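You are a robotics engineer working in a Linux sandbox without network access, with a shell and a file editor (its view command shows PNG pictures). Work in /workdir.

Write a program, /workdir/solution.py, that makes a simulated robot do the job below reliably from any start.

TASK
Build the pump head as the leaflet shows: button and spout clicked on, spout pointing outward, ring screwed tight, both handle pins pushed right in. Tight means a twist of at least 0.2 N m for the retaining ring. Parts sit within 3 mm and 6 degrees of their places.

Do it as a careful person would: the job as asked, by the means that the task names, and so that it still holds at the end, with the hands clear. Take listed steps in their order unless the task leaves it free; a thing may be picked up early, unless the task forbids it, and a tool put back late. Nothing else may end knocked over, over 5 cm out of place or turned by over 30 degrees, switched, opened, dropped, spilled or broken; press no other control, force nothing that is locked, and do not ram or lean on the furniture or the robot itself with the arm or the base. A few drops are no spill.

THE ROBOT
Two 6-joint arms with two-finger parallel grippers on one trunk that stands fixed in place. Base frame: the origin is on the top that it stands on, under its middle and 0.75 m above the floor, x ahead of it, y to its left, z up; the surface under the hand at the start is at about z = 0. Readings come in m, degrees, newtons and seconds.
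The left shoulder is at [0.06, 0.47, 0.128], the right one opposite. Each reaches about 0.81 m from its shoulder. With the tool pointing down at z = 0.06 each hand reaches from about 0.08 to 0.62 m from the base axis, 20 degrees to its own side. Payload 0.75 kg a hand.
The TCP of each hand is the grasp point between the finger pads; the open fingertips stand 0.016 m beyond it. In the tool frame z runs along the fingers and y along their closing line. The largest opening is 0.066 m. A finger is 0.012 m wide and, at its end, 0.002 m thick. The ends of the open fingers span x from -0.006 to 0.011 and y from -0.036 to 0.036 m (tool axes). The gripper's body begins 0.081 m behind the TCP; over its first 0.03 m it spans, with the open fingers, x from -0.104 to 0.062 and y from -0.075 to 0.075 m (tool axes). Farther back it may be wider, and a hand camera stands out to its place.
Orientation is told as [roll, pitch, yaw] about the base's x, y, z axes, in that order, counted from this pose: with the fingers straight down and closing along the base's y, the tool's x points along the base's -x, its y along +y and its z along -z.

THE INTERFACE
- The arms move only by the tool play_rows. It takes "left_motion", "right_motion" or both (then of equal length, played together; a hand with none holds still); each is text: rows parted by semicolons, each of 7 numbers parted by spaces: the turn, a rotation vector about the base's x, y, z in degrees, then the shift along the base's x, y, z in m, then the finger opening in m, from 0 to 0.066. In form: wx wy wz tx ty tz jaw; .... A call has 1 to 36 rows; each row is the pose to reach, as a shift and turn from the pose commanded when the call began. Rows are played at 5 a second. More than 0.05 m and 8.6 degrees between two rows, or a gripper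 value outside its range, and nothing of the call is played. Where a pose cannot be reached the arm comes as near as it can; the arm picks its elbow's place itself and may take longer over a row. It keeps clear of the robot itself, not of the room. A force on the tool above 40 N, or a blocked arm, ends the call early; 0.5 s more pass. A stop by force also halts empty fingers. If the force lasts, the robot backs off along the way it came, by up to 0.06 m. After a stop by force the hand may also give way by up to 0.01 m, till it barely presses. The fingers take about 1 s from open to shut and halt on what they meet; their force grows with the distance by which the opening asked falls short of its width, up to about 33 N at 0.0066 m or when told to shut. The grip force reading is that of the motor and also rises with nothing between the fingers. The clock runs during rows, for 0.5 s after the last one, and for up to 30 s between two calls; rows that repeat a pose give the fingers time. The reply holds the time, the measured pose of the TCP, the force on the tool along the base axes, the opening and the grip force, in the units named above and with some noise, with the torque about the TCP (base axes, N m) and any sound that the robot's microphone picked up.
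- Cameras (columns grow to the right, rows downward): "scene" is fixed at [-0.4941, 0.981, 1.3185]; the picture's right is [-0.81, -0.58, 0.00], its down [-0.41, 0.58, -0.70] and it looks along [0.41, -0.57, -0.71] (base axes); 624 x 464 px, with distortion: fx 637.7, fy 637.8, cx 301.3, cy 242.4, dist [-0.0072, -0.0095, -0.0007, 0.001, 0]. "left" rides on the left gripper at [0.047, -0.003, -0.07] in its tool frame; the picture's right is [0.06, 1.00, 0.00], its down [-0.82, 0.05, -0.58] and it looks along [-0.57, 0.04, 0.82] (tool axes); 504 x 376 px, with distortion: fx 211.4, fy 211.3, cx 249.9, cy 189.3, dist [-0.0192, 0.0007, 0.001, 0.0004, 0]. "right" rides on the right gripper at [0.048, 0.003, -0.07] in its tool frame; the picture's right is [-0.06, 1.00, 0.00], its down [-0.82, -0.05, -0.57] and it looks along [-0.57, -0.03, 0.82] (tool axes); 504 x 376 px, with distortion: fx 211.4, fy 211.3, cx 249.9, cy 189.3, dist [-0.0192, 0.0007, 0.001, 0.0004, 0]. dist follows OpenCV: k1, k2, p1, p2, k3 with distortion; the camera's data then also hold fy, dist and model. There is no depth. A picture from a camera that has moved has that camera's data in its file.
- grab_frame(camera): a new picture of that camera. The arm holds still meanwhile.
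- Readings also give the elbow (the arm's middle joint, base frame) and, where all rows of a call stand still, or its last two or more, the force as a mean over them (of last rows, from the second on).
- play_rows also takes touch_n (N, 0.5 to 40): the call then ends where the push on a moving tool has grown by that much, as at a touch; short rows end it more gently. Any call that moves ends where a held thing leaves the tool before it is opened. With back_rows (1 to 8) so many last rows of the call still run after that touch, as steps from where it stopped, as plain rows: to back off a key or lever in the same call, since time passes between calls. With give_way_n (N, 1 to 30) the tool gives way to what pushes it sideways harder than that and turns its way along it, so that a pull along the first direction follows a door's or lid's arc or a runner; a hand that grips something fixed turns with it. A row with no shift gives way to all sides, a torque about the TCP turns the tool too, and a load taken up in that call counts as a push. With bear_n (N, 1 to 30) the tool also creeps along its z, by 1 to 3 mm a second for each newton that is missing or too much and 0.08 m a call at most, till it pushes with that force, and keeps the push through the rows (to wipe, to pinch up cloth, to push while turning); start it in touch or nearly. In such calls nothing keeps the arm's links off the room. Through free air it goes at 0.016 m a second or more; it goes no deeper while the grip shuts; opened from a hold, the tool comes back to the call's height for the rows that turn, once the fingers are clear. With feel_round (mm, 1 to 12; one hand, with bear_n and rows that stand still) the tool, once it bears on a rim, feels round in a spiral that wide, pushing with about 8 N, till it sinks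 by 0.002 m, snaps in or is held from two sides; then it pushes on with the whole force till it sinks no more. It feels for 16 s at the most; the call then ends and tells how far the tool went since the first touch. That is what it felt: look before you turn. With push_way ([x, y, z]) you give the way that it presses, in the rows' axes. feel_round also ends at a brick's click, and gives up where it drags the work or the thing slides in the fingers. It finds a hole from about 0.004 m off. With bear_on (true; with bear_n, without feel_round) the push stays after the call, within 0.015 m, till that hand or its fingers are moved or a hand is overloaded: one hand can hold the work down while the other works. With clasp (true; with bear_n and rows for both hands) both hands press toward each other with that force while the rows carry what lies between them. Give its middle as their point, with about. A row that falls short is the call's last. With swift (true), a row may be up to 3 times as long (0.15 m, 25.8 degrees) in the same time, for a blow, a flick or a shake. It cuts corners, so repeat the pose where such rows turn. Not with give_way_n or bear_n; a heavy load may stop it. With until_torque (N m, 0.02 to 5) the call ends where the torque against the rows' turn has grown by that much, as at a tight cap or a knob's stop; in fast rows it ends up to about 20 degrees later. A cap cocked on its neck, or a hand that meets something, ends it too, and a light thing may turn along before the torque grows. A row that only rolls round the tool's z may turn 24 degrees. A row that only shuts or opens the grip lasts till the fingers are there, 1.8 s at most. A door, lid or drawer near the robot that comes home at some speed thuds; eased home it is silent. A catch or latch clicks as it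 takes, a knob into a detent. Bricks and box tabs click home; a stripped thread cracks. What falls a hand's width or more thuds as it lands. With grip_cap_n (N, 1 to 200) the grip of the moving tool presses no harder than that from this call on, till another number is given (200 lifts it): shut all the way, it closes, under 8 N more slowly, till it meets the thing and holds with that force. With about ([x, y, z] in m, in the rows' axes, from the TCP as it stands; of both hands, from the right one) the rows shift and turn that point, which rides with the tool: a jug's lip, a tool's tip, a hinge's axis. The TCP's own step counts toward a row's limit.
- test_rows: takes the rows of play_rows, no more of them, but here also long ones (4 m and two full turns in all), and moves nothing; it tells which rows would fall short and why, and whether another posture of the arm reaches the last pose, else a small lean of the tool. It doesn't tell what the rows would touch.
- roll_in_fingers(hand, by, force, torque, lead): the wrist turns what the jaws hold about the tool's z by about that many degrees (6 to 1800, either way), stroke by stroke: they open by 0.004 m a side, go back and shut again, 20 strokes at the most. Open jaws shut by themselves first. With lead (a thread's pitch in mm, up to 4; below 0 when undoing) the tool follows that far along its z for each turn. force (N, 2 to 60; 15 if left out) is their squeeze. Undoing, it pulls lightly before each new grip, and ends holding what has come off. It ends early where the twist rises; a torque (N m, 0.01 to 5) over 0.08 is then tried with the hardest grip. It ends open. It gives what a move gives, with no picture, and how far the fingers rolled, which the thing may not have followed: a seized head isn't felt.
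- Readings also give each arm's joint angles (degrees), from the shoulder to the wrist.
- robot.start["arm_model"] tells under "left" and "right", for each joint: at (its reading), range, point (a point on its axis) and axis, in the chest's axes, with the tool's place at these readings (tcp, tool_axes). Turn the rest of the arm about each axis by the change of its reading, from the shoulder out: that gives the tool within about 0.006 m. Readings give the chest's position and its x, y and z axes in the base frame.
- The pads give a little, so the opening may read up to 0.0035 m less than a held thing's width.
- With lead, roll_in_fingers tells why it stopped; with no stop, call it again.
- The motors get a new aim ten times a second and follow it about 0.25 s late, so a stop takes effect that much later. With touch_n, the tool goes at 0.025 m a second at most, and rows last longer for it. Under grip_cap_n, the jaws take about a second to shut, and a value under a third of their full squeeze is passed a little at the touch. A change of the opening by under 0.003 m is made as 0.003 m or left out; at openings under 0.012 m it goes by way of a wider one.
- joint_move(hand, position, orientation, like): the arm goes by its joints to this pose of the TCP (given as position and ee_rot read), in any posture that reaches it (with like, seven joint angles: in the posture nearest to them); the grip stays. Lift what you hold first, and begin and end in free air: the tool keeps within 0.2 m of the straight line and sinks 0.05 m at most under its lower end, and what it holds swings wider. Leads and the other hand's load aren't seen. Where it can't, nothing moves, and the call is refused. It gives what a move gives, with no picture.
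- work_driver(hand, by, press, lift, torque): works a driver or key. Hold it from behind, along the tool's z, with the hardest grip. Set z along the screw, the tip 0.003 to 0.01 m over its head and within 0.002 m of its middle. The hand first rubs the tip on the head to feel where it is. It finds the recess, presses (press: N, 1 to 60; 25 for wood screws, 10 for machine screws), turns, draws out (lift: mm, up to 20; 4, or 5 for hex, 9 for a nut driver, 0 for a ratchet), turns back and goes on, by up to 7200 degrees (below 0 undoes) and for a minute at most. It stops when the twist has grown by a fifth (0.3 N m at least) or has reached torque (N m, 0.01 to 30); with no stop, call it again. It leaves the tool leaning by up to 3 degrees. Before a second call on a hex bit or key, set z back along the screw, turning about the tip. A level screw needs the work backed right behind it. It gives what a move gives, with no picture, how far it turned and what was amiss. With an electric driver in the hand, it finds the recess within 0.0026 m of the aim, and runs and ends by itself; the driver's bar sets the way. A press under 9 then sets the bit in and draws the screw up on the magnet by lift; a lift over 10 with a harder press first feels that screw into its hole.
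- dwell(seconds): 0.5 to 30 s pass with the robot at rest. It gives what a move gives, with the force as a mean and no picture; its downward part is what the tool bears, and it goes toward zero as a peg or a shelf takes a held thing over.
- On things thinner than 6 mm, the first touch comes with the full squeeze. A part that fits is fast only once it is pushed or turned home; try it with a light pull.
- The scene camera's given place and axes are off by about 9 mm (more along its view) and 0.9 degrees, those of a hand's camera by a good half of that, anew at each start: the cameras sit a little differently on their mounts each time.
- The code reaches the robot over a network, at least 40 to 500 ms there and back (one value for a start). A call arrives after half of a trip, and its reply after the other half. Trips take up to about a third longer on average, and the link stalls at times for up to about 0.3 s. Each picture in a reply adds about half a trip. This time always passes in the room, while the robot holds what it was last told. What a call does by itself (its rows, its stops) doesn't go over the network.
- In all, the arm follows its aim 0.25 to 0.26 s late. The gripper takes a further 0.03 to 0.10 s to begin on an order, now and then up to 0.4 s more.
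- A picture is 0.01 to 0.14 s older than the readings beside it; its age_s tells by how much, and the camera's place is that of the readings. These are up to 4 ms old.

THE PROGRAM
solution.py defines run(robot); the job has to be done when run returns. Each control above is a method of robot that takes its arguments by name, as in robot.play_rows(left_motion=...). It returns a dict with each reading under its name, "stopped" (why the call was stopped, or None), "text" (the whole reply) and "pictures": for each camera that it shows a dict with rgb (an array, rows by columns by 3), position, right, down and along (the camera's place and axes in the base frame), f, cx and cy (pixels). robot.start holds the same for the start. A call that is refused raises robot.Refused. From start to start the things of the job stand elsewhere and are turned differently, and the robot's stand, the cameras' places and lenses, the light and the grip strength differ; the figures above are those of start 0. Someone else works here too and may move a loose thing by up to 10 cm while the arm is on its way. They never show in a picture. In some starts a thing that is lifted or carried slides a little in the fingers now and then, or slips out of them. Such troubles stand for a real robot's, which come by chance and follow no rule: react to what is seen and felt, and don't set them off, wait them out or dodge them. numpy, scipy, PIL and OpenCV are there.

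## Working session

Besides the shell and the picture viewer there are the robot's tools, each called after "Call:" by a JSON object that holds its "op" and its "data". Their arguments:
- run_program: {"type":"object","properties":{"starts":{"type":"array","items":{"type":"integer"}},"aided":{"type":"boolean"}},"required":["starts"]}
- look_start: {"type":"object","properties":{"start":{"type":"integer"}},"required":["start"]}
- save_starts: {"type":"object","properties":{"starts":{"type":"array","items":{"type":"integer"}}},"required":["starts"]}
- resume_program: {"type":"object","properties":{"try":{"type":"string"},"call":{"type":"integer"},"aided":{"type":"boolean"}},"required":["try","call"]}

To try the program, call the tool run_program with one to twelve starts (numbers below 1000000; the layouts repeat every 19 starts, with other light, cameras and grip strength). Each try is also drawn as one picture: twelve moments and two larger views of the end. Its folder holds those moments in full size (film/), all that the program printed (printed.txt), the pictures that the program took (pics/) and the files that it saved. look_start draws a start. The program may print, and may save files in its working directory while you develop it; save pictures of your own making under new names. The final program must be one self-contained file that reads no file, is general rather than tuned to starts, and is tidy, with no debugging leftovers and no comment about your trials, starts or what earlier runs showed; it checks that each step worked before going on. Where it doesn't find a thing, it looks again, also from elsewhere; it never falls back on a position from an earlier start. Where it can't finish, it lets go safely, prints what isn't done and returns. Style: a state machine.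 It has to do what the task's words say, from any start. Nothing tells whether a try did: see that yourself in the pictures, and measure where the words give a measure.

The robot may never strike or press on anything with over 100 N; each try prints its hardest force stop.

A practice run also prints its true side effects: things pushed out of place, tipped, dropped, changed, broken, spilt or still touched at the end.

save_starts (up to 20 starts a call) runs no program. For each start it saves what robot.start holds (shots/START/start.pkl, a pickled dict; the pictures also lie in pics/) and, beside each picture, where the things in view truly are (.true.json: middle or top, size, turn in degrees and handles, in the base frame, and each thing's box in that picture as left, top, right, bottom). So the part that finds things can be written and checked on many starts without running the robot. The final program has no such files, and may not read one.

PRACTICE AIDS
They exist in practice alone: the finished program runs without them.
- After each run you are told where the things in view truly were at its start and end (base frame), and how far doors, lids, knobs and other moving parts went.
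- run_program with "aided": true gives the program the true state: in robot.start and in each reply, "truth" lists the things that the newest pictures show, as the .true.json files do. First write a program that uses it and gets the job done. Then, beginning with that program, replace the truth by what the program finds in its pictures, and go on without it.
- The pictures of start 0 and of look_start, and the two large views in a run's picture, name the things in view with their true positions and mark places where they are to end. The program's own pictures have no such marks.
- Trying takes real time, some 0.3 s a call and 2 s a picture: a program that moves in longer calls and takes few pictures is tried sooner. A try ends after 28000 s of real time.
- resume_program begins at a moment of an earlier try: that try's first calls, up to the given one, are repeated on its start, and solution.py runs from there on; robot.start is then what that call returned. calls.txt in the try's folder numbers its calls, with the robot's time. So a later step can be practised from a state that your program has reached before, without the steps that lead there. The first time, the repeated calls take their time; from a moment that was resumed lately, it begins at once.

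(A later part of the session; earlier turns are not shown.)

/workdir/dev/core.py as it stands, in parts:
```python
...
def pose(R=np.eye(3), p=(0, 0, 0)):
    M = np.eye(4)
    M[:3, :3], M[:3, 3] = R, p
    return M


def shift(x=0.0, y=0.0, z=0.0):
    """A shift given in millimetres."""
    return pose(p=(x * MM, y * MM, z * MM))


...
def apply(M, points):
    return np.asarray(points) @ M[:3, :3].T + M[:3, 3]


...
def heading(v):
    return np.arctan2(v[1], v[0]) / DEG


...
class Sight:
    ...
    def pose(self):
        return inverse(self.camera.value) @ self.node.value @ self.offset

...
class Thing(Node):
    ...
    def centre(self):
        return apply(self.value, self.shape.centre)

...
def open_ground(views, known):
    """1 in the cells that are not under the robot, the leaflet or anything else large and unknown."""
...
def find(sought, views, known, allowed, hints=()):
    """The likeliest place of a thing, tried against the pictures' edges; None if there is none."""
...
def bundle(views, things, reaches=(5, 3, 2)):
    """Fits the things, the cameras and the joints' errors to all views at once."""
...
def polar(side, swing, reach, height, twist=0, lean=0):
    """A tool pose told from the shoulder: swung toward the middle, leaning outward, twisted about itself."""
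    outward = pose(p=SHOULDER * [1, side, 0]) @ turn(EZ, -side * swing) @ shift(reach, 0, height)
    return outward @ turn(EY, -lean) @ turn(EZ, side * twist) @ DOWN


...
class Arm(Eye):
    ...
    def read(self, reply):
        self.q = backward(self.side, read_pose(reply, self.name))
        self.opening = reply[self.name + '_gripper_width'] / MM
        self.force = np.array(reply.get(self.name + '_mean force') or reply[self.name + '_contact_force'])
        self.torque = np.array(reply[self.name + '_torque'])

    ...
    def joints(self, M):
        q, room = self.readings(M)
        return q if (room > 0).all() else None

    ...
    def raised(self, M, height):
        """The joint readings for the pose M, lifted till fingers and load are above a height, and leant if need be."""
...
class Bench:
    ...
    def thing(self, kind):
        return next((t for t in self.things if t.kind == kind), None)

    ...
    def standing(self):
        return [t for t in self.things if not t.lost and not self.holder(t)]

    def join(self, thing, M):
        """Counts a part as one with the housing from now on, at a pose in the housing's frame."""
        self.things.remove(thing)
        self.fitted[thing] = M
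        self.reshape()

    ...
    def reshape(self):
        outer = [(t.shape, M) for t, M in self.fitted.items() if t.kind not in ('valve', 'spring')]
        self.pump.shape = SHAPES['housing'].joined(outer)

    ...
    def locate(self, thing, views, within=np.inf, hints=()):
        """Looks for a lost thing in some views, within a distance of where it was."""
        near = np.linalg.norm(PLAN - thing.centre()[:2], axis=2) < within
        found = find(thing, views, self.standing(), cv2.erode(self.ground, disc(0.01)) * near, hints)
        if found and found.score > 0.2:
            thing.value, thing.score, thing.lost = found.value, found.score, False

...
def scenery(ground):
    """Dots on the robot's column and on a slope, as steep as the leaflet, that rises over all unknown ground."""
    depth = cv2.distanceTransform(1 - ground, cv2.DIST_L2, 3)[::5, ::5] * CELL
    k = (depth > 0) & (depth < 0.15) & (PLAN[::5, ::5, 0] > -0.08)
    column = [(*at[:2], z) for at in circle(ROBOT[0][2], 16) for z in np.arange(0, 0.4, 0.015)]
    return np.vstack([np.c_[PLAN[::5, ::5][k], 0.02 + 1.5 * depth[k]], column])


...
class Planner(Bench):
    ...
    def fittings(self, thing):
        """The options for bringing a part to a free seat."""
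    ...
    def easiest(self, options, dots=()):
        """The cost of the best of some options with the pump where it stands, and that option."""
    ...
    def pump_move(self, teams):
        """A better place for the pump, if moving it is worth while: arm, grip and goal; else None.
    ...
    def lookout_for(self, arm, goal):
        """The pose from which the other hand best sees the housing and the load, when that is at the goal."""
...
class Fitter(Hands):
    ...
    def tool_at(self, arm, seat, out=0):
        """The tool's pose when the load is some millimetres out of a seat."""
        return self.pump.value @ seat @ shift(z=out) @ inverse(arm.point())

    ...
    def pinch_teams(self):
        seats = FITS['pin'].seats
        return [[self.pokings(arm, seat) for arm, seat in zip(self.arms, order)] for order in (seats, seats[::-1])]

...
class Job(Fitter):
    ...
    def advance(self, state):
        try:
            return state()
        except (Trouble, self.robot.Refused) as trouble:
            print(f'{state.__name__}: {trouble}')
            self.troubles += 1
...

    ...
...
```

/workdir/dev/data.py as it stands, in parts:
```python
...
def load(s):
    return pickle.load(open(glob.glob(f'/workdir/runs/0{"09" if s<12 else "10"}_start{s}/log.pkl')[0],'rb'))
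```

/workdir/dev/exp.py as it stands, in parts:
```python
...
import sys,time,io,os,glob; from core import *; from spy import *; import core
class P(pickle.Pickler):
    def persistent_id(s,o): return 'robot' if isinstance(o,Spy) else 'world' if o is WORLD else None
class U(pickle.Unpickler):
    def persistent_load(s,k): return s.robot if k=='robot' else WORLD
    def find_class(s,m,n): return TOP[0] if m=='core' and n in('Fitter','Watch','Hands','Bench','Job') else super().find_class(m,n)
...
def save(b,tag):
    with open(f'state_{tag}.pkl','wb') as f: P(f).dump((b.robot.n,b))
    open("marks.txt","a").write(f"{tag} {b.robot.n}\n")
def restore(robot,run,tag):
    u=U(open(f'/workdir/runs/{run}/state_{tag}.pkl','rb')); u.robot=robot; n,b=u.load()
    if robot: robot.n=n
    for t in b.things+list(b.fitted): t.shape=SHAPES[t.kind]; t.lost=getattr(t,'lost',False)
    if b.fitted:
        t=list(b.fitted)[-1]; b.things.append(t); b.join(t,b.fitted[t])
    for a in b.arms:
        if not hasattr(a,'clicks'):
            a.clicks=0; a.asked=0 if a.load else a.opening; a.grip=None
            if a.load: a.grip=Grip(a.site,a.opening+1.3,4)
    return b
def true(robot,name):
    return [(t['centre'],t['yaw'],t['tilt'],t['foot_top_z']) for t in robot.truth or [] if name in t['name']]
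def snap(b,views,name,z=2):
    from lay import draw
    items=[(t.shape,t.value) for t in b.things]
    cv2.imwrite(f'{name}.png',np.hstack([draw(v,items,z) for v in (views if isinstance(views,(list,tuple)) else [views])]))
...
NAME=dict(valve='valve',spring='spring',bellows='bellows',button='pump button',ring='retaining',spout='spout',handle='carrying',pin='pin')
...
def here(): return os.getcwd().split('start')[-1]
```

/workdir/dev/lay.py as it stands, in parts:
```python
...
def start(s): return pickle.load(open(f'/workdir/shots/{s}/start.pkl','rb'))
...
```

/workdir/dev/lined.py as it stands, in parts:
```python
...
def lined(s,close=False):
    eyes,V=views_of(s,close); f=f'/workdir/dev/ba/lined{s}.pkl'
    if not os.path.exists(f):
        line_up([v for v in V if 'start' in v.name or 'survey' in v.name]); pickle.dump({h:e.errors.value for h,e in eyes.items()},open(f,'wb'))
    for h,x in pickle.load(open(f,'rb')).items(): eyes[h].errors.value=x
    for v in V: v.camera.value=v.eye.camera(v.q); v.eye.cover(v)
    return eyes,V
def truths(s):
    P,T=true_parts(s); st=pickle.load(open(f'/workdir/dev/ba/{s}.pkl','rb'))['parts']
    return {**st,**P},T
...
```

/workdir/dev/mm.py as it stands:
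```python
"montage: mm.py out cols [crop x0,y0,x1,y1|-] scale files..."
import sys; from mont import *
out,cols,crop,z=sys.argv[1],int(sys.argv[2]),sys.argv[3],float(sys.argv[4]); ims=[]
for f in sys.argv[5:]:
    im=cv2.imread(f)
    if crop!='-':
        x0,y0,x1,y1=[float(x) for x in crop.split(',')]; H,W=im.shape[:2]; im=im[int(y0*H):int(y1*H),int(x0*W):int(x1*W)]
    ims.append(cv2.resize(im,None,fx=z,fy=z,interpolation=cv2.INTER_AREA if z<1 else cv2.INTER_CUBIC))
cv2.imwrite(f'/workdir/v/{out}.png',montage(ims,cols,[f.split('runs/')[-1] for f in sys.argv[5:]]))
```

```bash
            return self.recover if self.troubles <= MOST_TROUBLES else self.finish

    def done(self):
        self.steps, self.troubles = self.steps[1:], 0
        return self.choose

    def survey(self):
        self.take_stock()
        return self.choose

    def choose(self):
        """Decides from the facts what comes next."""
        if not self.steps:
            return self.finish
        self.part = self.thing(self.steps[0])
        if self.pump.lost or self.part and self.part.lost:
            return self.search
        return self.screw if self.steps[0] == 'screw' else self.arrange

    def search(self):
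        """Looks for a thing that is not where it was: first near there, then all over the bench."""
        thing = self.pump if self.pump.lost else self.part
        hints = [self.pump.value @ seat for seat in self.free_seats(thing.kind)] if thing is self.part else []
        thing.searches += 1
        if thing.searches % 3:
            self.locate(thing, self.overlook(thing.centre(), 3), 0.18, hints)
        if thing.lost:
            for arm in self.arms:
                self.park(arm)
            self.locate(thing, [view for arm in self.free_arms() for view in self.sweep(arm)], hints=hints)
        if thing.lost:
            raise Trouble(f'the {thing.kind} is nowhere to be seen')
        return self.choose

    def arrange(self):
        """Moves or turns the pump if the next step is hard to do where it stands."""
        move = self.pump_move([[self.fittings(self.part)]] if self.part else self.pinch_teams())
        if move:
            arm, grip, goal = move
            self.take(arm, self.pump, grip)
            self.set_down(arm, goal)
            self.fit(self.pump, [arm.look()])
        return self.fetch if self.part else self.pinch

    def fetch(self):
        """Gets the next part into a hand that can fit it."""
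        _, self.option = self.easiest(self.fittings(self.part))
        arm = self.holder(self.part)
        if not self.option:
            if arm:
                self.set_down(arm, self.free_spot(arm))
            self.part.lost = True
            raise Trouble(f'no grip takes the {self.part.kind} to its place')
        route = self.option.route
        if not arm:
            self.take(route.arm.other if route.first else route.arm, self.part, route.first or route.grip)
            return self.fetch
        if route.first:
            self.hand_over(self.part, route)
            return self.fetch
        return self.insert

    def insert(self):
        """Brings the part over the pump, aims it under the other hand's eye and feeds it to its seat."""
        arm, seat, kind = self.option.arm, self.option.seat, self.part.kind
        fit = FITS[kind]
        self.park(arm.other)
        above = arm.raised(self.tool_at(arm, seat, fit.entry + 9), SAFE_HEIGHT)
        if above is None:
            raise Trouble(f'the {arm.name} arm cannot reach over the pump')
        self.travel(arm, arm.tool(above))
        self.post(arm, seat @ shift(z=fit.entry + 2.5))
        arm.line(self.tool_at(arm, seat, fit.entry + 8), speed=8)
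        arm.way_out, clicks = arm.pose(), arm.clicks
        self.watch(arm)
        for _ in range(5):
            arm.line(self.tool_at(arm, seat, fit.entry + 3), speed=4)
            self.offer(arm, seat @ shift(z=fit.entry + 2.5), fit.tolerance)
            if self.feed(arm, seat, fit.stages) or arm.clicks > clicks:
                break
        else:
            raise Trouble(f'the {kind} does not go in')
        if kind in ('button', 'spout') and not self.press_home(arm, seat, clicks):
            raise Trouble(f'the {kind} does not click')
        if kind == 'handle':
            arm.line(self.tool_at(arm, shift(x=6.5) @ seat, 0.3), speed=3)
        self.let_go(arm)
        return self.check

    def check(self):
        """Looks whether the released part sits in its seat."""
        arm, part = self.option.arm, self.part
        seat = shift(x=4 * (part.kind == 'handle')) @ self.option.seat
        out = FITS['pin'].stages[-1] * (part.kind == 'pin')
        off = self.measure(part, seat @ shift(z=out), [arm.look(), arm.other.look(self.lookout)])
        self.offs = off
        if abs(off[:3]).max() > 3 + out / 2 or np.hypot(*off[3:5]) > 6:
            raise Trouble(f'the {part.kind} is not in its seat')
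        self.join(part, seat @ shift(z=out + off[2]) if out else seat)
        return self.done()

    def screw(self):
        """Turns the ring by one stroke, then looks how far the housing has turned with it."""
        tight = self.screw_stroke()
        if not tight:
            self.strokes = getattr(self, 'strokes', 0) + 1
            if self.strokes > 5:
                raise Trouble('the ring does not get tight')
        else:
            self.fitted[next(t for t in self.fitted if t.kind == 'ring')] = shift(z=49)
            self.reshape()
            self.done()
        self.fit(self.pump, self.overlook(self.pump.centre(), 2), 10, range(0, 360, 6))
        return self.choose

    def pinch(self):
        """Pushes the pins home and looks how deep each of them is."""
        self.pinch_pins()
        views, outs = [arm.look() for arm in self.arms], []
        for seat in FITS['pin'].seats:
            pin = min((t for t in self.fitted if t.kind == 'pin'), key=lambda t: distance(self.fitted[t], seat))
            self.single_out(pin)
            outs.append(self.measure(pin, seat, views)[2])
            self.join(pin, seat @ shift(z=max(outs[-1], 0)))
        self.offs = outs
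        if max(outs) > 1.5:
            raise Trouble('a pin still stands out')
        return self.done()

    def recover(self):
        """Takes the hands out of tight places and makes sure of their aims."""
        for arm in self.arms:
            if arm.way_out is not None:
                arm.play(arm.easing())
                if not arm.load:
                    arm.fingers(max(arm.asked, arm.opening + 8))
                arm.leave()
            arm.home(arm.q)
        for arm in self.arms:
            if arm.load and (arm.load is self.pump or arm.load.lost):
                self.set_down(arm, self.free_spot(arm))
        return self.choose

    def finish(self):
        """Sets down what is held, takes the hands clear and tells what is not done."""
        for arm in self.arms:
            try:
                if arm.load:
                    self.set_down(arm, self.free_spot(arm))
                self.park(arm)
            except (Trouble, self.robot.Refused) as trouble:
                print(f'finish: {trouble}')
        undone = [WORDS.get(step, f'the {step} is not fitted') for step in self.steps]
        print('Not done: ' + '; '.join(undone) if undone else 'The pump head is built.')


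def run(robot):
    job = Job(robot)
    state = job.survey
    while state:
        state = job.advance(state)
EOF
python3 - <<'EOF'
import sys; sys.path.insert(0,'/workdir/dev')
from ed import *
sub('70_arm.py',("""    def pushing(self, force, point):""","""    def leave(self):
        \"\"\"Goes straight out of a tight place.\"\"\"
        M, self.way_out = self.way_out, None
        self.line(M, speed=8)

    def pushing(self, force, point):"""))
EOF
python3 build.py; cd dev; python3 -c "import core"; cat lined.py
```

```text
"Survey views of each layout, lined up (cached)."
from lay import *; import os,sys,time
def lined(s,close=False):
    eyes,V=views_of(s,close); f=f'/workdir/dev/ba/lined{s}.pkl'
    if not os.path.exists(f):
        line_up([v for v in V if 'start' in v.name or 'survey' in v.name]); pickle.dump({h:e.errors.value for h,e in eyes.items()},open(f,'wb'))
    for h,x in pickle.load(open(f,'rb')).items(): eyes[h].errors.value=x
    for v in V: v.camera.value=v.eye.camera(v.q); v.eye.cover(v)
    return eyes,V
def truths(s):
    P,T=true_parts(s); st=pickle.load(open(f'/workdir/dev/ba/{s}.pkl','rb'))['parts']
    return {**st,**P},T
if __name__=='__main__':
    from multiprocessing import Pool
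    def one(s): lined(s)
    with Pool(2) as p: p.map(one,range(19),1)
```

```bash
cd /workdir/dev; export OMP_NUM_THREADS=1 OPENBLAS_NUM_THREADS=1; cat > d3.py <<'EOF'
from lined import *
from multiprocessing import Pool
class Fake:
    def __init__(s,n): s.start=start(n)
def one(s):
    eyes,V=lined(s); P,T=truths(s); t0=time.time(); out=[f'{s:2d}']
    b=Job(Fake(s))
    for kinds,reaches in ((LARGE,(6,4,3)),(SMALL,(3,2))):
        for th in (t for t in b.things if t.kind in kinds):
            b.locate(th,V); k=th.kind
            tr=[M for n,M in P.items() if n.rstrip('01')==k]; c=SHAPES[k].centre
            good=lambda M:any(np.linalg.norm(apply(M,c)-apply(N,c))<0.014 and ((M[:3,2]@N[:3,2]>0.9 or k in('spring','pin') and M[:3,2]@N[:3,2]<-0.9 and (k!='pin' or s==9)) and (k in ROUND or M[:3,0]@N[:3,0]>0.95)) for N in tr)
            bad=[x for x in find.last if not good(x.value)]; f=lambda x:'%d/%d'%(100*x.score,100*x.notes[1])
            out.append(k[:4]+(' ' if good(th.value) else ' XX' if tr else ' ??')+f(find.last[0])+(' '+f(bad[0]) if bad and bad[0] is not find.last[0] else ''))
            if k=='tray': b.ground=open_ground(V,b.standing())
        bundle(V,b.standing(),reaches)
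    b.ground=open_ground(V,b.standing())
    pickle.dump(([(t.kind,t.value) for t in b.things],b.ground),open(f'ba/found{s}.pkl','wb'))
    print('|'.join(out),'%ds'%(time.time()-t0),flush=True)
if __name__=='__main__':
    with Pool(2) as p: p.map(one,list(map(int,sys.argv[1:])) or range(19),1)
EOF
python3 d3.py 2>&1 | tail -22
```

```text
 1|tray 58/77 45/63|hous 31/46 31/45|hand 67/82 42/52|ring 67/83 46/53|butt 61/74 35/39|bell 58/73 41/43|valv 54/70 48/63|pin 46/61 24/34|pin 42/57 26/35|spou 53/60 25/33|spri 52/60 31/38 12s
 0|tray 52/71 38/57|hous 37/53 33/49|hand 58/73 36/46|ring 75/92 47/55|butt 48/64 29/35|bell 65/79 40/38|valv 53/69 28/43|pin 50/65 32/41|pin 48/63 28/38|spou 54/57 19/34|spri 54/61 26/32 13s
 2|tray 52/71 36/54|hous 46/62 40/56|hand 57/74 37/48|ring 76/93 45/53|butt 68/83 33/39|bell 65/77 38/41|valv 62/77 29/44|pin 53/68 28/36|pin 53/68 35/43|spou 65/78 26/22|spri 62/71 35/34 13s
 3|tray 48/63 37/52|hous 34/47 31/44|hand 57/73 35/45|ring 63/74 44/47|butt 53/68 34/40|bell 57/72 57/41|valv 62/79 32/47|pin 49/64 27/38|pin 42/57 28/37|spou 46/54 32/40|spri 54/66 26/32 12s
 5|tray 60/79 46/64|hous 39/54 34/50|hand 61/76 40/51|ring 75/92 41/50|butt 63/79 38/45|bell 56/69 40/36|valv 57/75 40/55|pin 53/68 30/39|pin 48/63 29/39|spou 44/51 20/35|spri 56/65 30/36 11s
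 4|tray 57/76 45/63|hous 37/54 34/50|hand 54/72 31/42|ring 68/86 44/52|butt 63/79 33/40|bell 58/73 30/30|valv 62/78 46/61|pin 51/66 32/41|pin 49/64 29/38|spou 60/72 18/27|spri 60/69 35/33 12s
 6|tray 57/75 47/64|hous 38/52 33/48|hand 54/70 33/43|ring 69/83 48/52|butt 62/77 30/37|bell 53/67 35/43|valv 54/71 39/54|pin 50/65 32/41|pin 47/62 32/41|spou 48/58 39/49|spri 49/56 27/33 12s
 7|tray 54/72 42/60|hous 34/48 34/48|hand 61/76 38/48|ring 71/88 47/56|butt 65/82 30/37|bell 74/90 35/41|valv 65/81 38/53|pin 49/64 18/31|pin 47/62 18/31|spou 49/56 23/38|spri 53/62 25/39 11s
 9|tray ??56/73|hous 36/52 35/52|hand 49/64 38/48|ring 48/65 32/40|butt 65/80 34/39|bell 63/76 38/44|valv 64/80 35/50|pin 48/63 34/43|pin 46/61 35/42|spou 51/65 20/27|spri 61/70 31/37 12s
 8|tray 53/71 42/59|hous 41/54 37/50|hand 63/78 41/51|ring 56/72 42/48|butt 62/79 41/48|bell 62/77 39/39|valv 64/81 28/43|pin 50/65 30/39|pin 49/64 30/39|spou 36/46 30/45|spri 64/75 29/35 12s
10|tray 52/71 40/58|hous 40/53 35/49|hand 60/74 36/46|ring 79/95 50/57|butt 56/72 30/37|bell 72/86 35/33|valv 64/81 35/43|pin 53/68 29/39|pin 50/65 28/37|spou 57/72 18/24|spri 62/72 15/30 11s
11|tray 53/72 43/61|hous 33/49 33/49|hand 55/71 33/44|ring 62/77 46/51|butt 57/70 37/42|bell 53/68 39/41|valv 64/81 26/35|pin 53/68 30/41|pin 53/68 32/34|spou 56/68 20/35|spri 63/73 36/42 12s
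12|tray 61/79 45/64|hous 47/63 42/58|hand 62/76 38/47|ring 79/95 49/55|butt 70/85 32/38|bell 69/82 49/40|valv ??67/84|pin 62/77 30/33|pin 56/71 33/42|spou 57/65 22/30|spri ??67/76 10s
13|tray 60/79 43/61|hous 35/49 31/44|hand 50/66 34/45|ring 66/79 40/44|butt 58/76 42/50|bell XX57/72|valv 61/79 37/52|pin 47/62 28/37|pin 46/61 27/35|spou 56/67 15/30|spri 58/68 21/34 12s
14|tray 62/81 45/64|hous 42/58 41/56|hand 57/72 33/43|ring 72/88 48/55|butt 59/73 37/42|bell 58/72 35/41|valv 65/82 38/53|pin 54/69 35/44|pin 53/68 33/42|spou 54/65 21/36|spri 62/69 38/42 11s
15|tray 47/66 35/53|hous 28/44 28/43|hand 58/73 33/42|ring 70/87 46/54|butt 55/71 36/44|bell 42/55 41/46|valv ??42/52|pin 44/59 23/32|pin 36/51 28/37|spou 50/59 23/38|spri 49/57 33/39 12s
16|tray 54/72 40/57|hous 41/56 37/52|hand 58/73 34/44|ring 65/81 41/48|butt 54/70 27/34|bell 63/75 60/39|valv 60/77 48/63|pin 51/66 26/35|pin 49/64 31/37|spou 60/70 27/35|spri 61/71 32/39 11s
17|tray 55/73 40/59|hous 36/50 32/46|hand 46/62 28/39|ring 56/70 38/44|butt 48/64 31/38|bell 43/56 35/19|valv 61/77 35/50|pin 52/67 30/39|pin 48/63 30/39|spou 30/40 28/35|spri 59/68 32/37 12s
18|tray 58/76 47/66|hous 44/59 44/58|hand 63/79 36/47|ring 59/74 45/51|butt 64/80 40/47|bell 66/82 52/53|valv 69/84 43/58|pin 56/71 27/37|pin 54/69 24/33|spou 62/77 19/26|spri 64/76 37/35 11s
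```

```bash
cd /workdir/dev; export OMP_NUM_THREADS=1 OPENBLAS_NUM_THREADS=1; cat > /tmp/q.py <<'EOF'
import sys; sys.path.insert(0,'/workdir/dev')
from lined import *
f,g=pickle.load(open('/workdir/dev/ba/found13.pkl','rb')); P,T=truths(13)
for k,M in f: print(k,M[:3,3]/MM,M[:3,2], P[k][:3,3]/MM if k in P else '')
EOF
python3 /tmp/q.py
cat > p1.py <<'EOF'
"Offline: plans every step of every layout, with perfect moves."
from d3 import *
def job(s):
    b=Job(Fake(s)); f,b.ground=pickle.load(open(f'/workdir/dev/ba/found{s}.pkl','rb')); b.scenery=scenery(b.ground)
    for t,(k,M) in zip(b.things,f): t.value=M; t.lost=False
    for a in b.arms: a.q=a.joints(polar(a.side,*PARK))
    return b
def one(s):
    b=job(s); out=[f'{s:2d}']; t0=time.time()
    for step in STEPS:
        if step=='screw': continue
        th=b.thing(step); t1=time.time()
        move=b.pump_move([[b.fittings(th)]] if th else b.pinch_teams())
        if move:
            b.pump.value=move[2]; out.append('MOVE%s(%d,%d,%d)'%(move[0].name[0],*move[2][:2,3]*100,heading(move[2][:3,0])))
        if th:
            c,o=b.easiest(b.fittings(th))
            if not o: out.append(step+' NONE'); b.things.remove(th); continue
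            out.append('%s %s%s %.1f'%(step[:3],o.arm.name[0],'*' if o.route.first else '',c))
            a=o.arm; a.load,a.grip,a.held=th,o.grip,o.grip.held; q=a.q; a.opening=o.grip.width
            a.q=a.raised(b.tool_at(a,o.seat,FITS[step].entry+9),SAFE_HEIGHT)
            try: W=b.lookout_for(a,b.pump.value@o.seat@shift(z=FITS[step].entry+2.5)); out[-1]+=' w%d'%(np.linalg.norm(apply(W,a.other.mount.value[:3,3])-(b.pump.value@o.seat)[:3,3])*100)
            except Exception as e: out.append('NOLOOK '+str(e))
            a.load=None; a.q=q; b.join(th,o.seat)
        else: out.append('pinch %.1f'%min(sum(b.easiest(r)[0] for r in team) for team in b.pinch_teams()))
    print('|'.join(out),'%ds'%(time.time()-t0),flush=True)
if __name__=='__main__':
    with Pool(2) as p: p.map(one,list(map(int,sys.argv[1:])) or range(19),1)
EOF
timeout 550 python3 p1.py 0 4 2>&1 | tail -22
```

```text
tray [284.52  87.31   0.05] [0. 0. 1.] [281.  85.   0.]
housing [  90.4  -154.19   -0.14] [0. 0. 1.] [  82.73 -153.29    0.  ]
handle [ 283.16 -184.36   -0.09] [ 0. -0.  1.] [ 275.34 -185.53    0.  ]
ring [ 169.5  -344.41   -0.71] [-0.  0.  1.] [ 160. -344.    0.]
button [ 340.69 -375.62    0.21] [-0. -0.  1.] [ 331. -378.    0.]
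bellows [ 341.45 -500.33    0.69] [ 0. -0.  1.] [ 330. -502.    0.]
valve [164.32  16.08  -0.3 ] [0. 0. 1.] [159.  15.   0.]
pin [322.21 117.25  14.07] [-0.01 -1.    0.05] 
pin [321.63  42.23  15.81] [ 0.04 -1.   -0.01] 
spout [234.44 256.09   8.59] [-0.54 -0.84  0.04] [231.13 254.27   7.86]
spring [315.53 -79.58   0.24] [ 0. -0.  1.] [308. -81.   0.]
 0|val l 0.5 w26|spr r 3.5 w18|bel r 2.0 w27|but r 2.7 w17|rin r 2.2 w20|MOVEl(27,0,-120)|spo r* 4.8 w26|MOVEl(27,0,59)|han r 0.8 w15|pin l 1.2 w24|pin l 1.4 w20|MOVEl(27,0,180)|pinch 5.4 9s
 4|val l 0.6 w26|spr l 0.8 w26|bel r 1.1 w22|but r 0.8 w20|rin r 1.4 w21|spo r* 4.4 w21|han r 0.8 w15|pin l 1.0 w24|MOVEl(27,2,59)|pin l 1.1 w24|MOVEl(27,2,180)|pinch 5.4 11s
```

```bash
cd /workdir/dev; export OMP_NUM_THREADS=1 OPENBLAS_NUM_THREADS=1; timeout 550 python3 p1.py 2>&1 | tail -22
cat > runner.py <<'EOF'
"Dev only: runs the state machine with a checkpoint before each state and a log in log.txt."
from exp import *
import traceback
def tr(robot,name):
    return ' '.join('(%d %d %d y%d t%d)'%(*np.round(np.array(c)/MM),y,t) for c,y,t,_ in true(robot,name))
def instrument(job,log):
    def wrap(name,after):
        f=getattr(Job,name)
        def g(self,*a,**k):
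            try: r=f(self,*a,**k)
            except Trouble as e: log('   ',name,'!!',e,after(self,a,None)); raise
            log('   ',name,after(self,a,r)); return r
        setattr(Job,name,g)
    def pic(b,views,name):
        if PICS[0]: snap(b,views,'p%04d_%s'%(b.robot.n,name),2)
    def fitlog(b,a,r):
        t=a[0]
        if t.lost: snap(b,a[1],'lost%04d_%s'%(b.robot.n,t.kind),2)
        return '%s sc %.2f paint %.2f at %s yaw %d true %s'%(t.kind,t.score,getattr(t,'paint',0),(t.centre()/MM).round(),heading(t.value[:3,0]),tr(b.robot,NAME.get(t.kind,t.kind)))
    wrap('fit',fitlog)
    def watchlog(b,a,r):
        if r: pic(b,r,'watch')
        return '%s sc %s F %s true %s | %s'%(b.off(a[0].load,b.option.seat) if a[0].load else '',np.array(getattr(b,'scores',[])),a[0].force,tr(b.robot,NAME[b.part.kind]),tr(b.robot,'housing'))
    wrap('watch',watchlog)
    wrap('fit_load',lambda b,a,r:'%s w %.1f'%(gap(a[0].held,a[0].grip.held)/UNITS,a[0].opening)) if PICS[0]>1 else 0
    wrap('take',lambda b,a,r:'%s %s w %.1f z %s held %s'%(a[0].name,a[1].kind,a[0].opening,a[0].pose()[:3,2],gap(a[0].held,a[2].held)/UNITS if a[0].load else ''))
    def mlog(b,a,r):
        snap(b,a[2],'m%04d_%s'%(b.robot.n,a[0].kind),2); return '%s off %s sc %.2f paint %.2f true %s | %s'%(a[0].kind,r,a[0].score,getattr(a[0],'paint',0),tr(b.robot,NAME[a[0].kind]),tr(b.robot,'housing'))
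    wrap('measure',mlog)
    wrap('locate',lambda b,a,r:'%s lost %s sc %.2f at %s z %s true %s'%(a[0].kind,a[0].lost,a[0].score,(a[0].centre()/MM).round(),a[0].value[:3,2],tr(b.robot,NAME.get(a[0].kind,a[0].kind))))
    wrap('press_home',lambda b,a,r:'%s F %s'%(r,a[0].force))
    wrap('screw_stroke',lambda b,a,r:'%s %s'%(r,np.array(getattr(b,'twists',[]))))
    wrap('pinch_pins',lambda b,a,r:'%s'%(getattr(b,'pinched',''),))
PICS=[0]
def go(robot,run=None,tag=None,until=None,pics=0,before=None):
    robot=Spy(robot); f=open('log.txt','w'); PICS[0]=pics
    def log(*a): print(*a,file=f,flush=True)
    job=restore(robot,f'{run}_start{here()}',tag) if run else Job(robot); instrument(job,log)
    state=getattr(job,tag.split('_',1)[1]) if run else job.survey
    if before: state=before(job) or state
    real=sys.stdout
    class Tee:
        def write(s,x): real.write(x); f.write(x); f.flush()
        def flush(s): pass
    sys.stdout=Tee()
    try:
        while state:
            name=state.__name__; log('==',robot.n,'t',robot.last.get('clock'),name,job.steps[:1])
            if name!='choose': save(job,f'{robot.n}_{name}')
            if until and until(job,name): break
            state=job.advance(state)
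    except Exception: log(traceback.format_exc()); print(traceback.format_exc()[-400:])
    sys.stdout=real
EOF
python3 - <<'EOF'
s=open('/workdir/dev/exp.py').read()
i=s.index("    for t in b.things+list(b.fitted)"); j=s.index("    return b\ndef true")
s=s[:i]+"    for t in b.things+list(b.fitted): t.shape=SHAPES[t.kind]\n    b.reshape()\n"+s[j:]
s=s.replace("""    def persistent_id(s,o): return 'robot' if isinstance(o,Spy) else 'world' if o is WORLD else None""","""    def persistent_id(s,o): return 'robot' if isinstance(o,Spy) else 'world' if o is WORLD else 'shape' if isinstance(o,Shape) else ('grip',GID[id(o)]) if id(o) in GID else None""")
s=s.replace("""    def persistent_load(s,k): return s.robot if k=='robot' else WORLD""","""    def persistent_load(s,k): return s.robot if k=='robot' else WORLD if k=='world' else None if k=='shape' else GALL[k[1]]""")
s=s.replace("class P(","GALL={(n,k,i,j):g for n,D in (('F',FITTING),('P',PASSING)) for k,fs in D.items() for i,f in enumerate(fs) for j,g in enumerate(f)}; GID={id(g):k for k,g in GALL.items()}\nclass P(")
s=s.replace("items=[(t.shape,t.value) for t in b.things]","items=[(t.shape,t.value) for t in b.things if not t.lost or t is getattr(b,'part',0) or t is b.pump]")
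open('/workdir/dev/exp.py','w').write(s)
EOF
cat > ../solution.py <<'EOF'
import sys; sys.path.insert(0,'/workdir/dev')
from runner import go
def run(robot): go(robot,pics=1)
EOF
```

```text
 0|val l 0.5 w26|spr r 3.5 w18|bel r 2.0 w27|but r 2.7 w17|rin r 2.2 w20|MOVEl(27,0,-120)|spo r* 4.8 w26|MOVEl(27,0,59)|han r 0.8 w15|pin l 1.2 w24|pin l 1.4 w20|MOVEl(27,0,180)|pinch 5.4 9s
 1|val l 0.7 w21|spr l 0.8 w26|bel r 1.7 w22|but r 1.7 w20|MOVEl(27,0,119)|rin r 1.2 w21|spo r* 4.1 w21|han r 0.9 w17|pin l 1.2 w20|pin l 2.3|NOLOOK unsupported operand type(s) for +: 'NoneType' and 'float'|MOVEr(27,0,0)|pinch 5.4 10s
 3|val l 0.8 w21|spr l 0.9 w21|MOVEl(23,2,90)|bel r 0.6 w27|button NONE|rin r 2.3 w20|spo l 1.2 w26|han r 0.8 w15|pin l 1.4 w19|MOVEl(25,2,-30)|pin l 1.1 w24|pinch 6.1 8s
 2|val l 1.7 w21|spr l 1.1 w21|bel r 0.7 w19|but r 1.6 w17|rin r 1.5 w20|spout NONE|han r 1.3 w15|pin l 1.1 w22|pin l 1.5|NOLOOK the right hand finds no place to look on|pinch 5.7 10s
 4|val l 0.6 w26|spr l 0.8 w26|bel r 1.1 w22|but r 0.8 w20|rin r 1.4 w21|spo r* 4.4 w21|han r 0.8 w15|pin l 1.0 w24|MOVEl(27,2,59)|pin l 1.1 w24|MOVEl(27,2,180)|pinch 5.4 10s
 5|val l 0.5 w21|spr l 0.8 w26|bellows NONE|but r 0.8 w20|rin r 1.3 w21|spo r* 4.9 w25|han r 1.8 w26|pin l 1.2 w22|pin l 1.5 w21|pinch 5.5 11s
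 7|MOVEr(19,-10,-59)|val r 0.5 w21|spr l 2.1 w21|bel r 0.8 w22|but r 0.7 w20|rin r 3.0 w20|spo r* 3.9 w25|MOVEr(19,-10,90)|han r 0.8 w15|pin r 1.6 w24|MOVEr(19,-10,180)|pin r 1.1 w23|pinch 7.0 7s
 6|val l 1.7 w21|spr l 0.8 w26|bel l 1.2 w22|but r 1.7 w20|MOVEl(27,0,119)|rin r 1.1 w21|spout NONE|han r 0.8 w17|pin l 1.2 w20|pin l 2.1|NOLOOK unsupported operand type(s) for +: 'NoneType' and 'float'|MOVEr(27,0,0)|pinch 5.4 9s
 8|val r 0.9 w21|spr l 1.5 w26|bel r 0.9 w19|but r 0.8 w20|rin r 2.1 w20|spout NONE|han r 0.9 w26|pin l 1.7 w23|MOVEr(27,0,59)|pin l 1.2 w24|MOVEl(27,0,180)|pinch 5.4 8s
 9|val r 0.8 w21|spr l 2.1 w26|bellows NONE|button NONE|rin l 2.6 w20|MOVEr(25,0,119)|spo l* 4.5 w26|han l 4.2 w26|pin NONE|pin NONE|MOVEr(25,0,0)|pinch 5.4 9s
10|val l 0.8 w21|spr l 1.0 w21|bel r 1.2 w23|but r 1.2 w20|rin r 2.3 w20|spo l 1.6 w25|han r 0.9 w26|pin l 0.9 w19|MOVEl(27,2,59)|pin l 1.2 w24|MOVEl(27,2,180)|pinch 5.4 10s
11|val l 0.6 w21|spr l 0.7 w21|bel r 1.4 w23|but l 1.6 w17|rin r 2.4 w17|spo r* 5.1 w25|MOVEl(27,0,59)|han r 0.8 w15|pin l 1.1 w24|pin l 1.5 w20|MOVEl(27,0,180)|pinch 5.4 10s
13|MOVEr(19,-10,0)|val r 1.4 w26|spr r 0.7 w26|bel r 0.6 w27|but r 0.6 w25|rin r 2.5 w25|spo r* 3.5 w20|MOVEr(21,-10,59)|han r 0.7 w15|pin r 2.4 w20|MOVEr(25,-10,150)|pin r 1.1 w22|MOVEr(29,-10,29)|pinch 5.5 6s
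12|val l 1.7 w21|spr l 1.2|NOLOOK the right hand finds no place to look on|bel l 0.6 w19|but r 0.9 w20|rin r 1.4 w20|spout NONE|han r 0.9 w26|pin l 1.1 w19|MOVEl(25,2,-30)|pin l 1.1 w24|pinch 6.1 10s
14|val r 0.9 w26|spr l 1.4 w26|bel r 1.9 w19|but r 1.5 w17|rin r 3.2 w20|spo r* 4.9 w25|MOVEl(27,0,59)|han r 0.9 w15|pin l 1.1 w24|pin l 1.6 w20|MOVEl(27,0,180)|pinch 5.4 9s
16|val l 0.5 w21|spr l 0.8 w26|bel l 0.8 w23|but r 0.8 w20|rin r 2.3 w25|spo r* 4.1 w20|MOVEl(25,0,59)|han r 1.0 w15|pin l 1.6 w24|pin l 1.7 w20|MOVEl(25,0,180)|pinch 5.4 8s
15|val r* 4.1 w26|spr l 2.8 w26|bel l 1.5 w22|but r 0.8 w20|rin r 2.3 w20|spo r* 4.3 w26|MOVEl(27,0,59)|han r 0.8 w15|pin l 1.1 w24|pin l 1.6 w20|MOVEl(27,0,180)|pinch 5.4 16s
17|val l 0.6 w26|spr l 1.0 w21|bel r 1.5 w22|but l 1.3 w17|rin r 2.3 w21|spout NONE|han r 1.0 w26|pin l 0.9 w25|MOVEl(27,2,59)|pin l 1.0 w24|MOVEl(27,2,180)|pinch 5.4 6s
18|val l 1.3 w21|spr l 0.8 w21|bel l 0.9 w23|MOVEl(27,0,180)|but r 0.6 w17|rin r 1.4 w20|spo l 0.8 w26|han r 1.1 w26|pin l 1.3 w23|MOVEr(27,0,59)|pin l 1.2 w24|MOVEl(27,0,180)|pinch 5.4 8s
```

```bash
cd /workdir/runs; grep -l "body" */printed.txt | head; for f in $(grep -l "body" */printed.txt | head -4); do echo == $f; grep "body" $f | cut -c1-330 | head -8; done; python3 - <<'EOF'
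import pickle
s=pickle.load(open('/workdir/shots/9/start.pkl','rb'))
for j in s['arm_model']['right'].items(): print(j)
EOF
cd /workdir; python3 dev/mm.py a 2 - 1.3 shots/9/pics/000_scene.png shots/3/pics/000_scene.png
```

```text
003_start0/printed.txt
011_start9/printed.txt
== 003_start0/printed.txt
0.3435368537902832 {'stopped': None, 'text': "left hand would fall short: row 2, 3 (row 2: the arm would meet the robot's body; short by 0.025 m and 20.0 degrees; no clear posture reaches the last pose from here)", 'left hand would fall short': "row 2, 3 (row 2: the arm would meet the robot's body; short by 0.025 m and 20.0 degr
== 011_start9/printed.txt
0.2 0.1 right hand would fall short: row 4, 5, 6, 7, 8, 9, 10, 11, 12, 13 (row 4: the arm would meet the robot's body; short by 0.004 m and 1.0 degrees; no clear posture reaches the last pose from here)
0.3 0.03 right hand would fall short: row 4, 5, 6, 7, 8, 9, 10, 11, 12, 13 (row 4: the arm would meet the robot's body; short by 0.006 m and 1.0 degrees; no clear posture reaches the last pose from here)
0.3 0.2 right hand would fall short: row 4, 5, 6, 7, 8, 9, 10, 11, 12, 13 (row 4: the arm would meet the robot's body; short by 0.006 m and 1.0 degrees; no clear posture reaches the last pose from here)
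0.4 0.03 right hand would fall short: row 4, 5, 6, 7, 8, 9, 10, 11, 12, 13 (row 4: the arm would meet the robot's body; short by 0.009 m and 1.0 degrees; no clear posture reaches the last pose from here)
80 right hand would fall short: row 1 (row 1: the arm would meet the robot's body; short by 0.025 m and 5.0 degrees; no clear posture reaches the last pose from here; it does with the tool turned by [-9.0, 12.0, 0.0] degrees about the base axes)
90 right hand would fall short: row 1 (row 1: the arm would meet the robot's body; short by 0.091 m and 20.0 degrees; no clear posture reaches the last pose from here; it does with the tool turned by [0.0, 30.0, 0.0] degrees about the base axes)
100 right hand would fall short: row 1 (row 1: the arm would meet the robot's body; short by 0.146 m and 33.0 degrees; no clear posture reaches the last pose from here)
115 right hand would fall short: row 1 (row 1: the arm would meet the robot's body; short by 0.209 m and 49.0 degrees; no clear posture reaches the last pose from here)
('at', [52.98, 22.58, 0.0, 59.78, 0.02, 98.42, 52.89])
('range', [[-175.0, 175.0], [-104.0, 70.0], [0.0, 0.0], [2.0, 178.0], [-175.0, 175.0], [-105.0, 126.0], [-175.0, 175.0]])
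('point', [[0.06, -0.47, -0.048], [0.06, -0.47, 0.0], [0.06, -0.47, 0.0], [0.1625, -0.3341, 0.2542], [0.2818, -0.1759, 0.2808], [0.3415, -0.0967, 0.2941], [0.3406, -0.0979, 0.1893]])
('axis', [[0.0, 0.0, 1.0], [-0.7984, 0.6021, 0.0], [0.0, 0.0, 0.0], [-0.7984, 0.6021, 0.0], [0.5968, 0.7913, 0.1329], [-0.7984, 0.6021, 0.0003], [-0.0084, -0.0106, -0.9999]])
('slides', [False, False, False, False, False, False, False])
('tcp', [0.3399, -0.0989, 0.0943])
('tool_axes', [[-1.0, -0.0008, 0.0076], [-0.0009, 0.9999, -0.0106], [-0.0076, -0.0106, -0.9999]])
```

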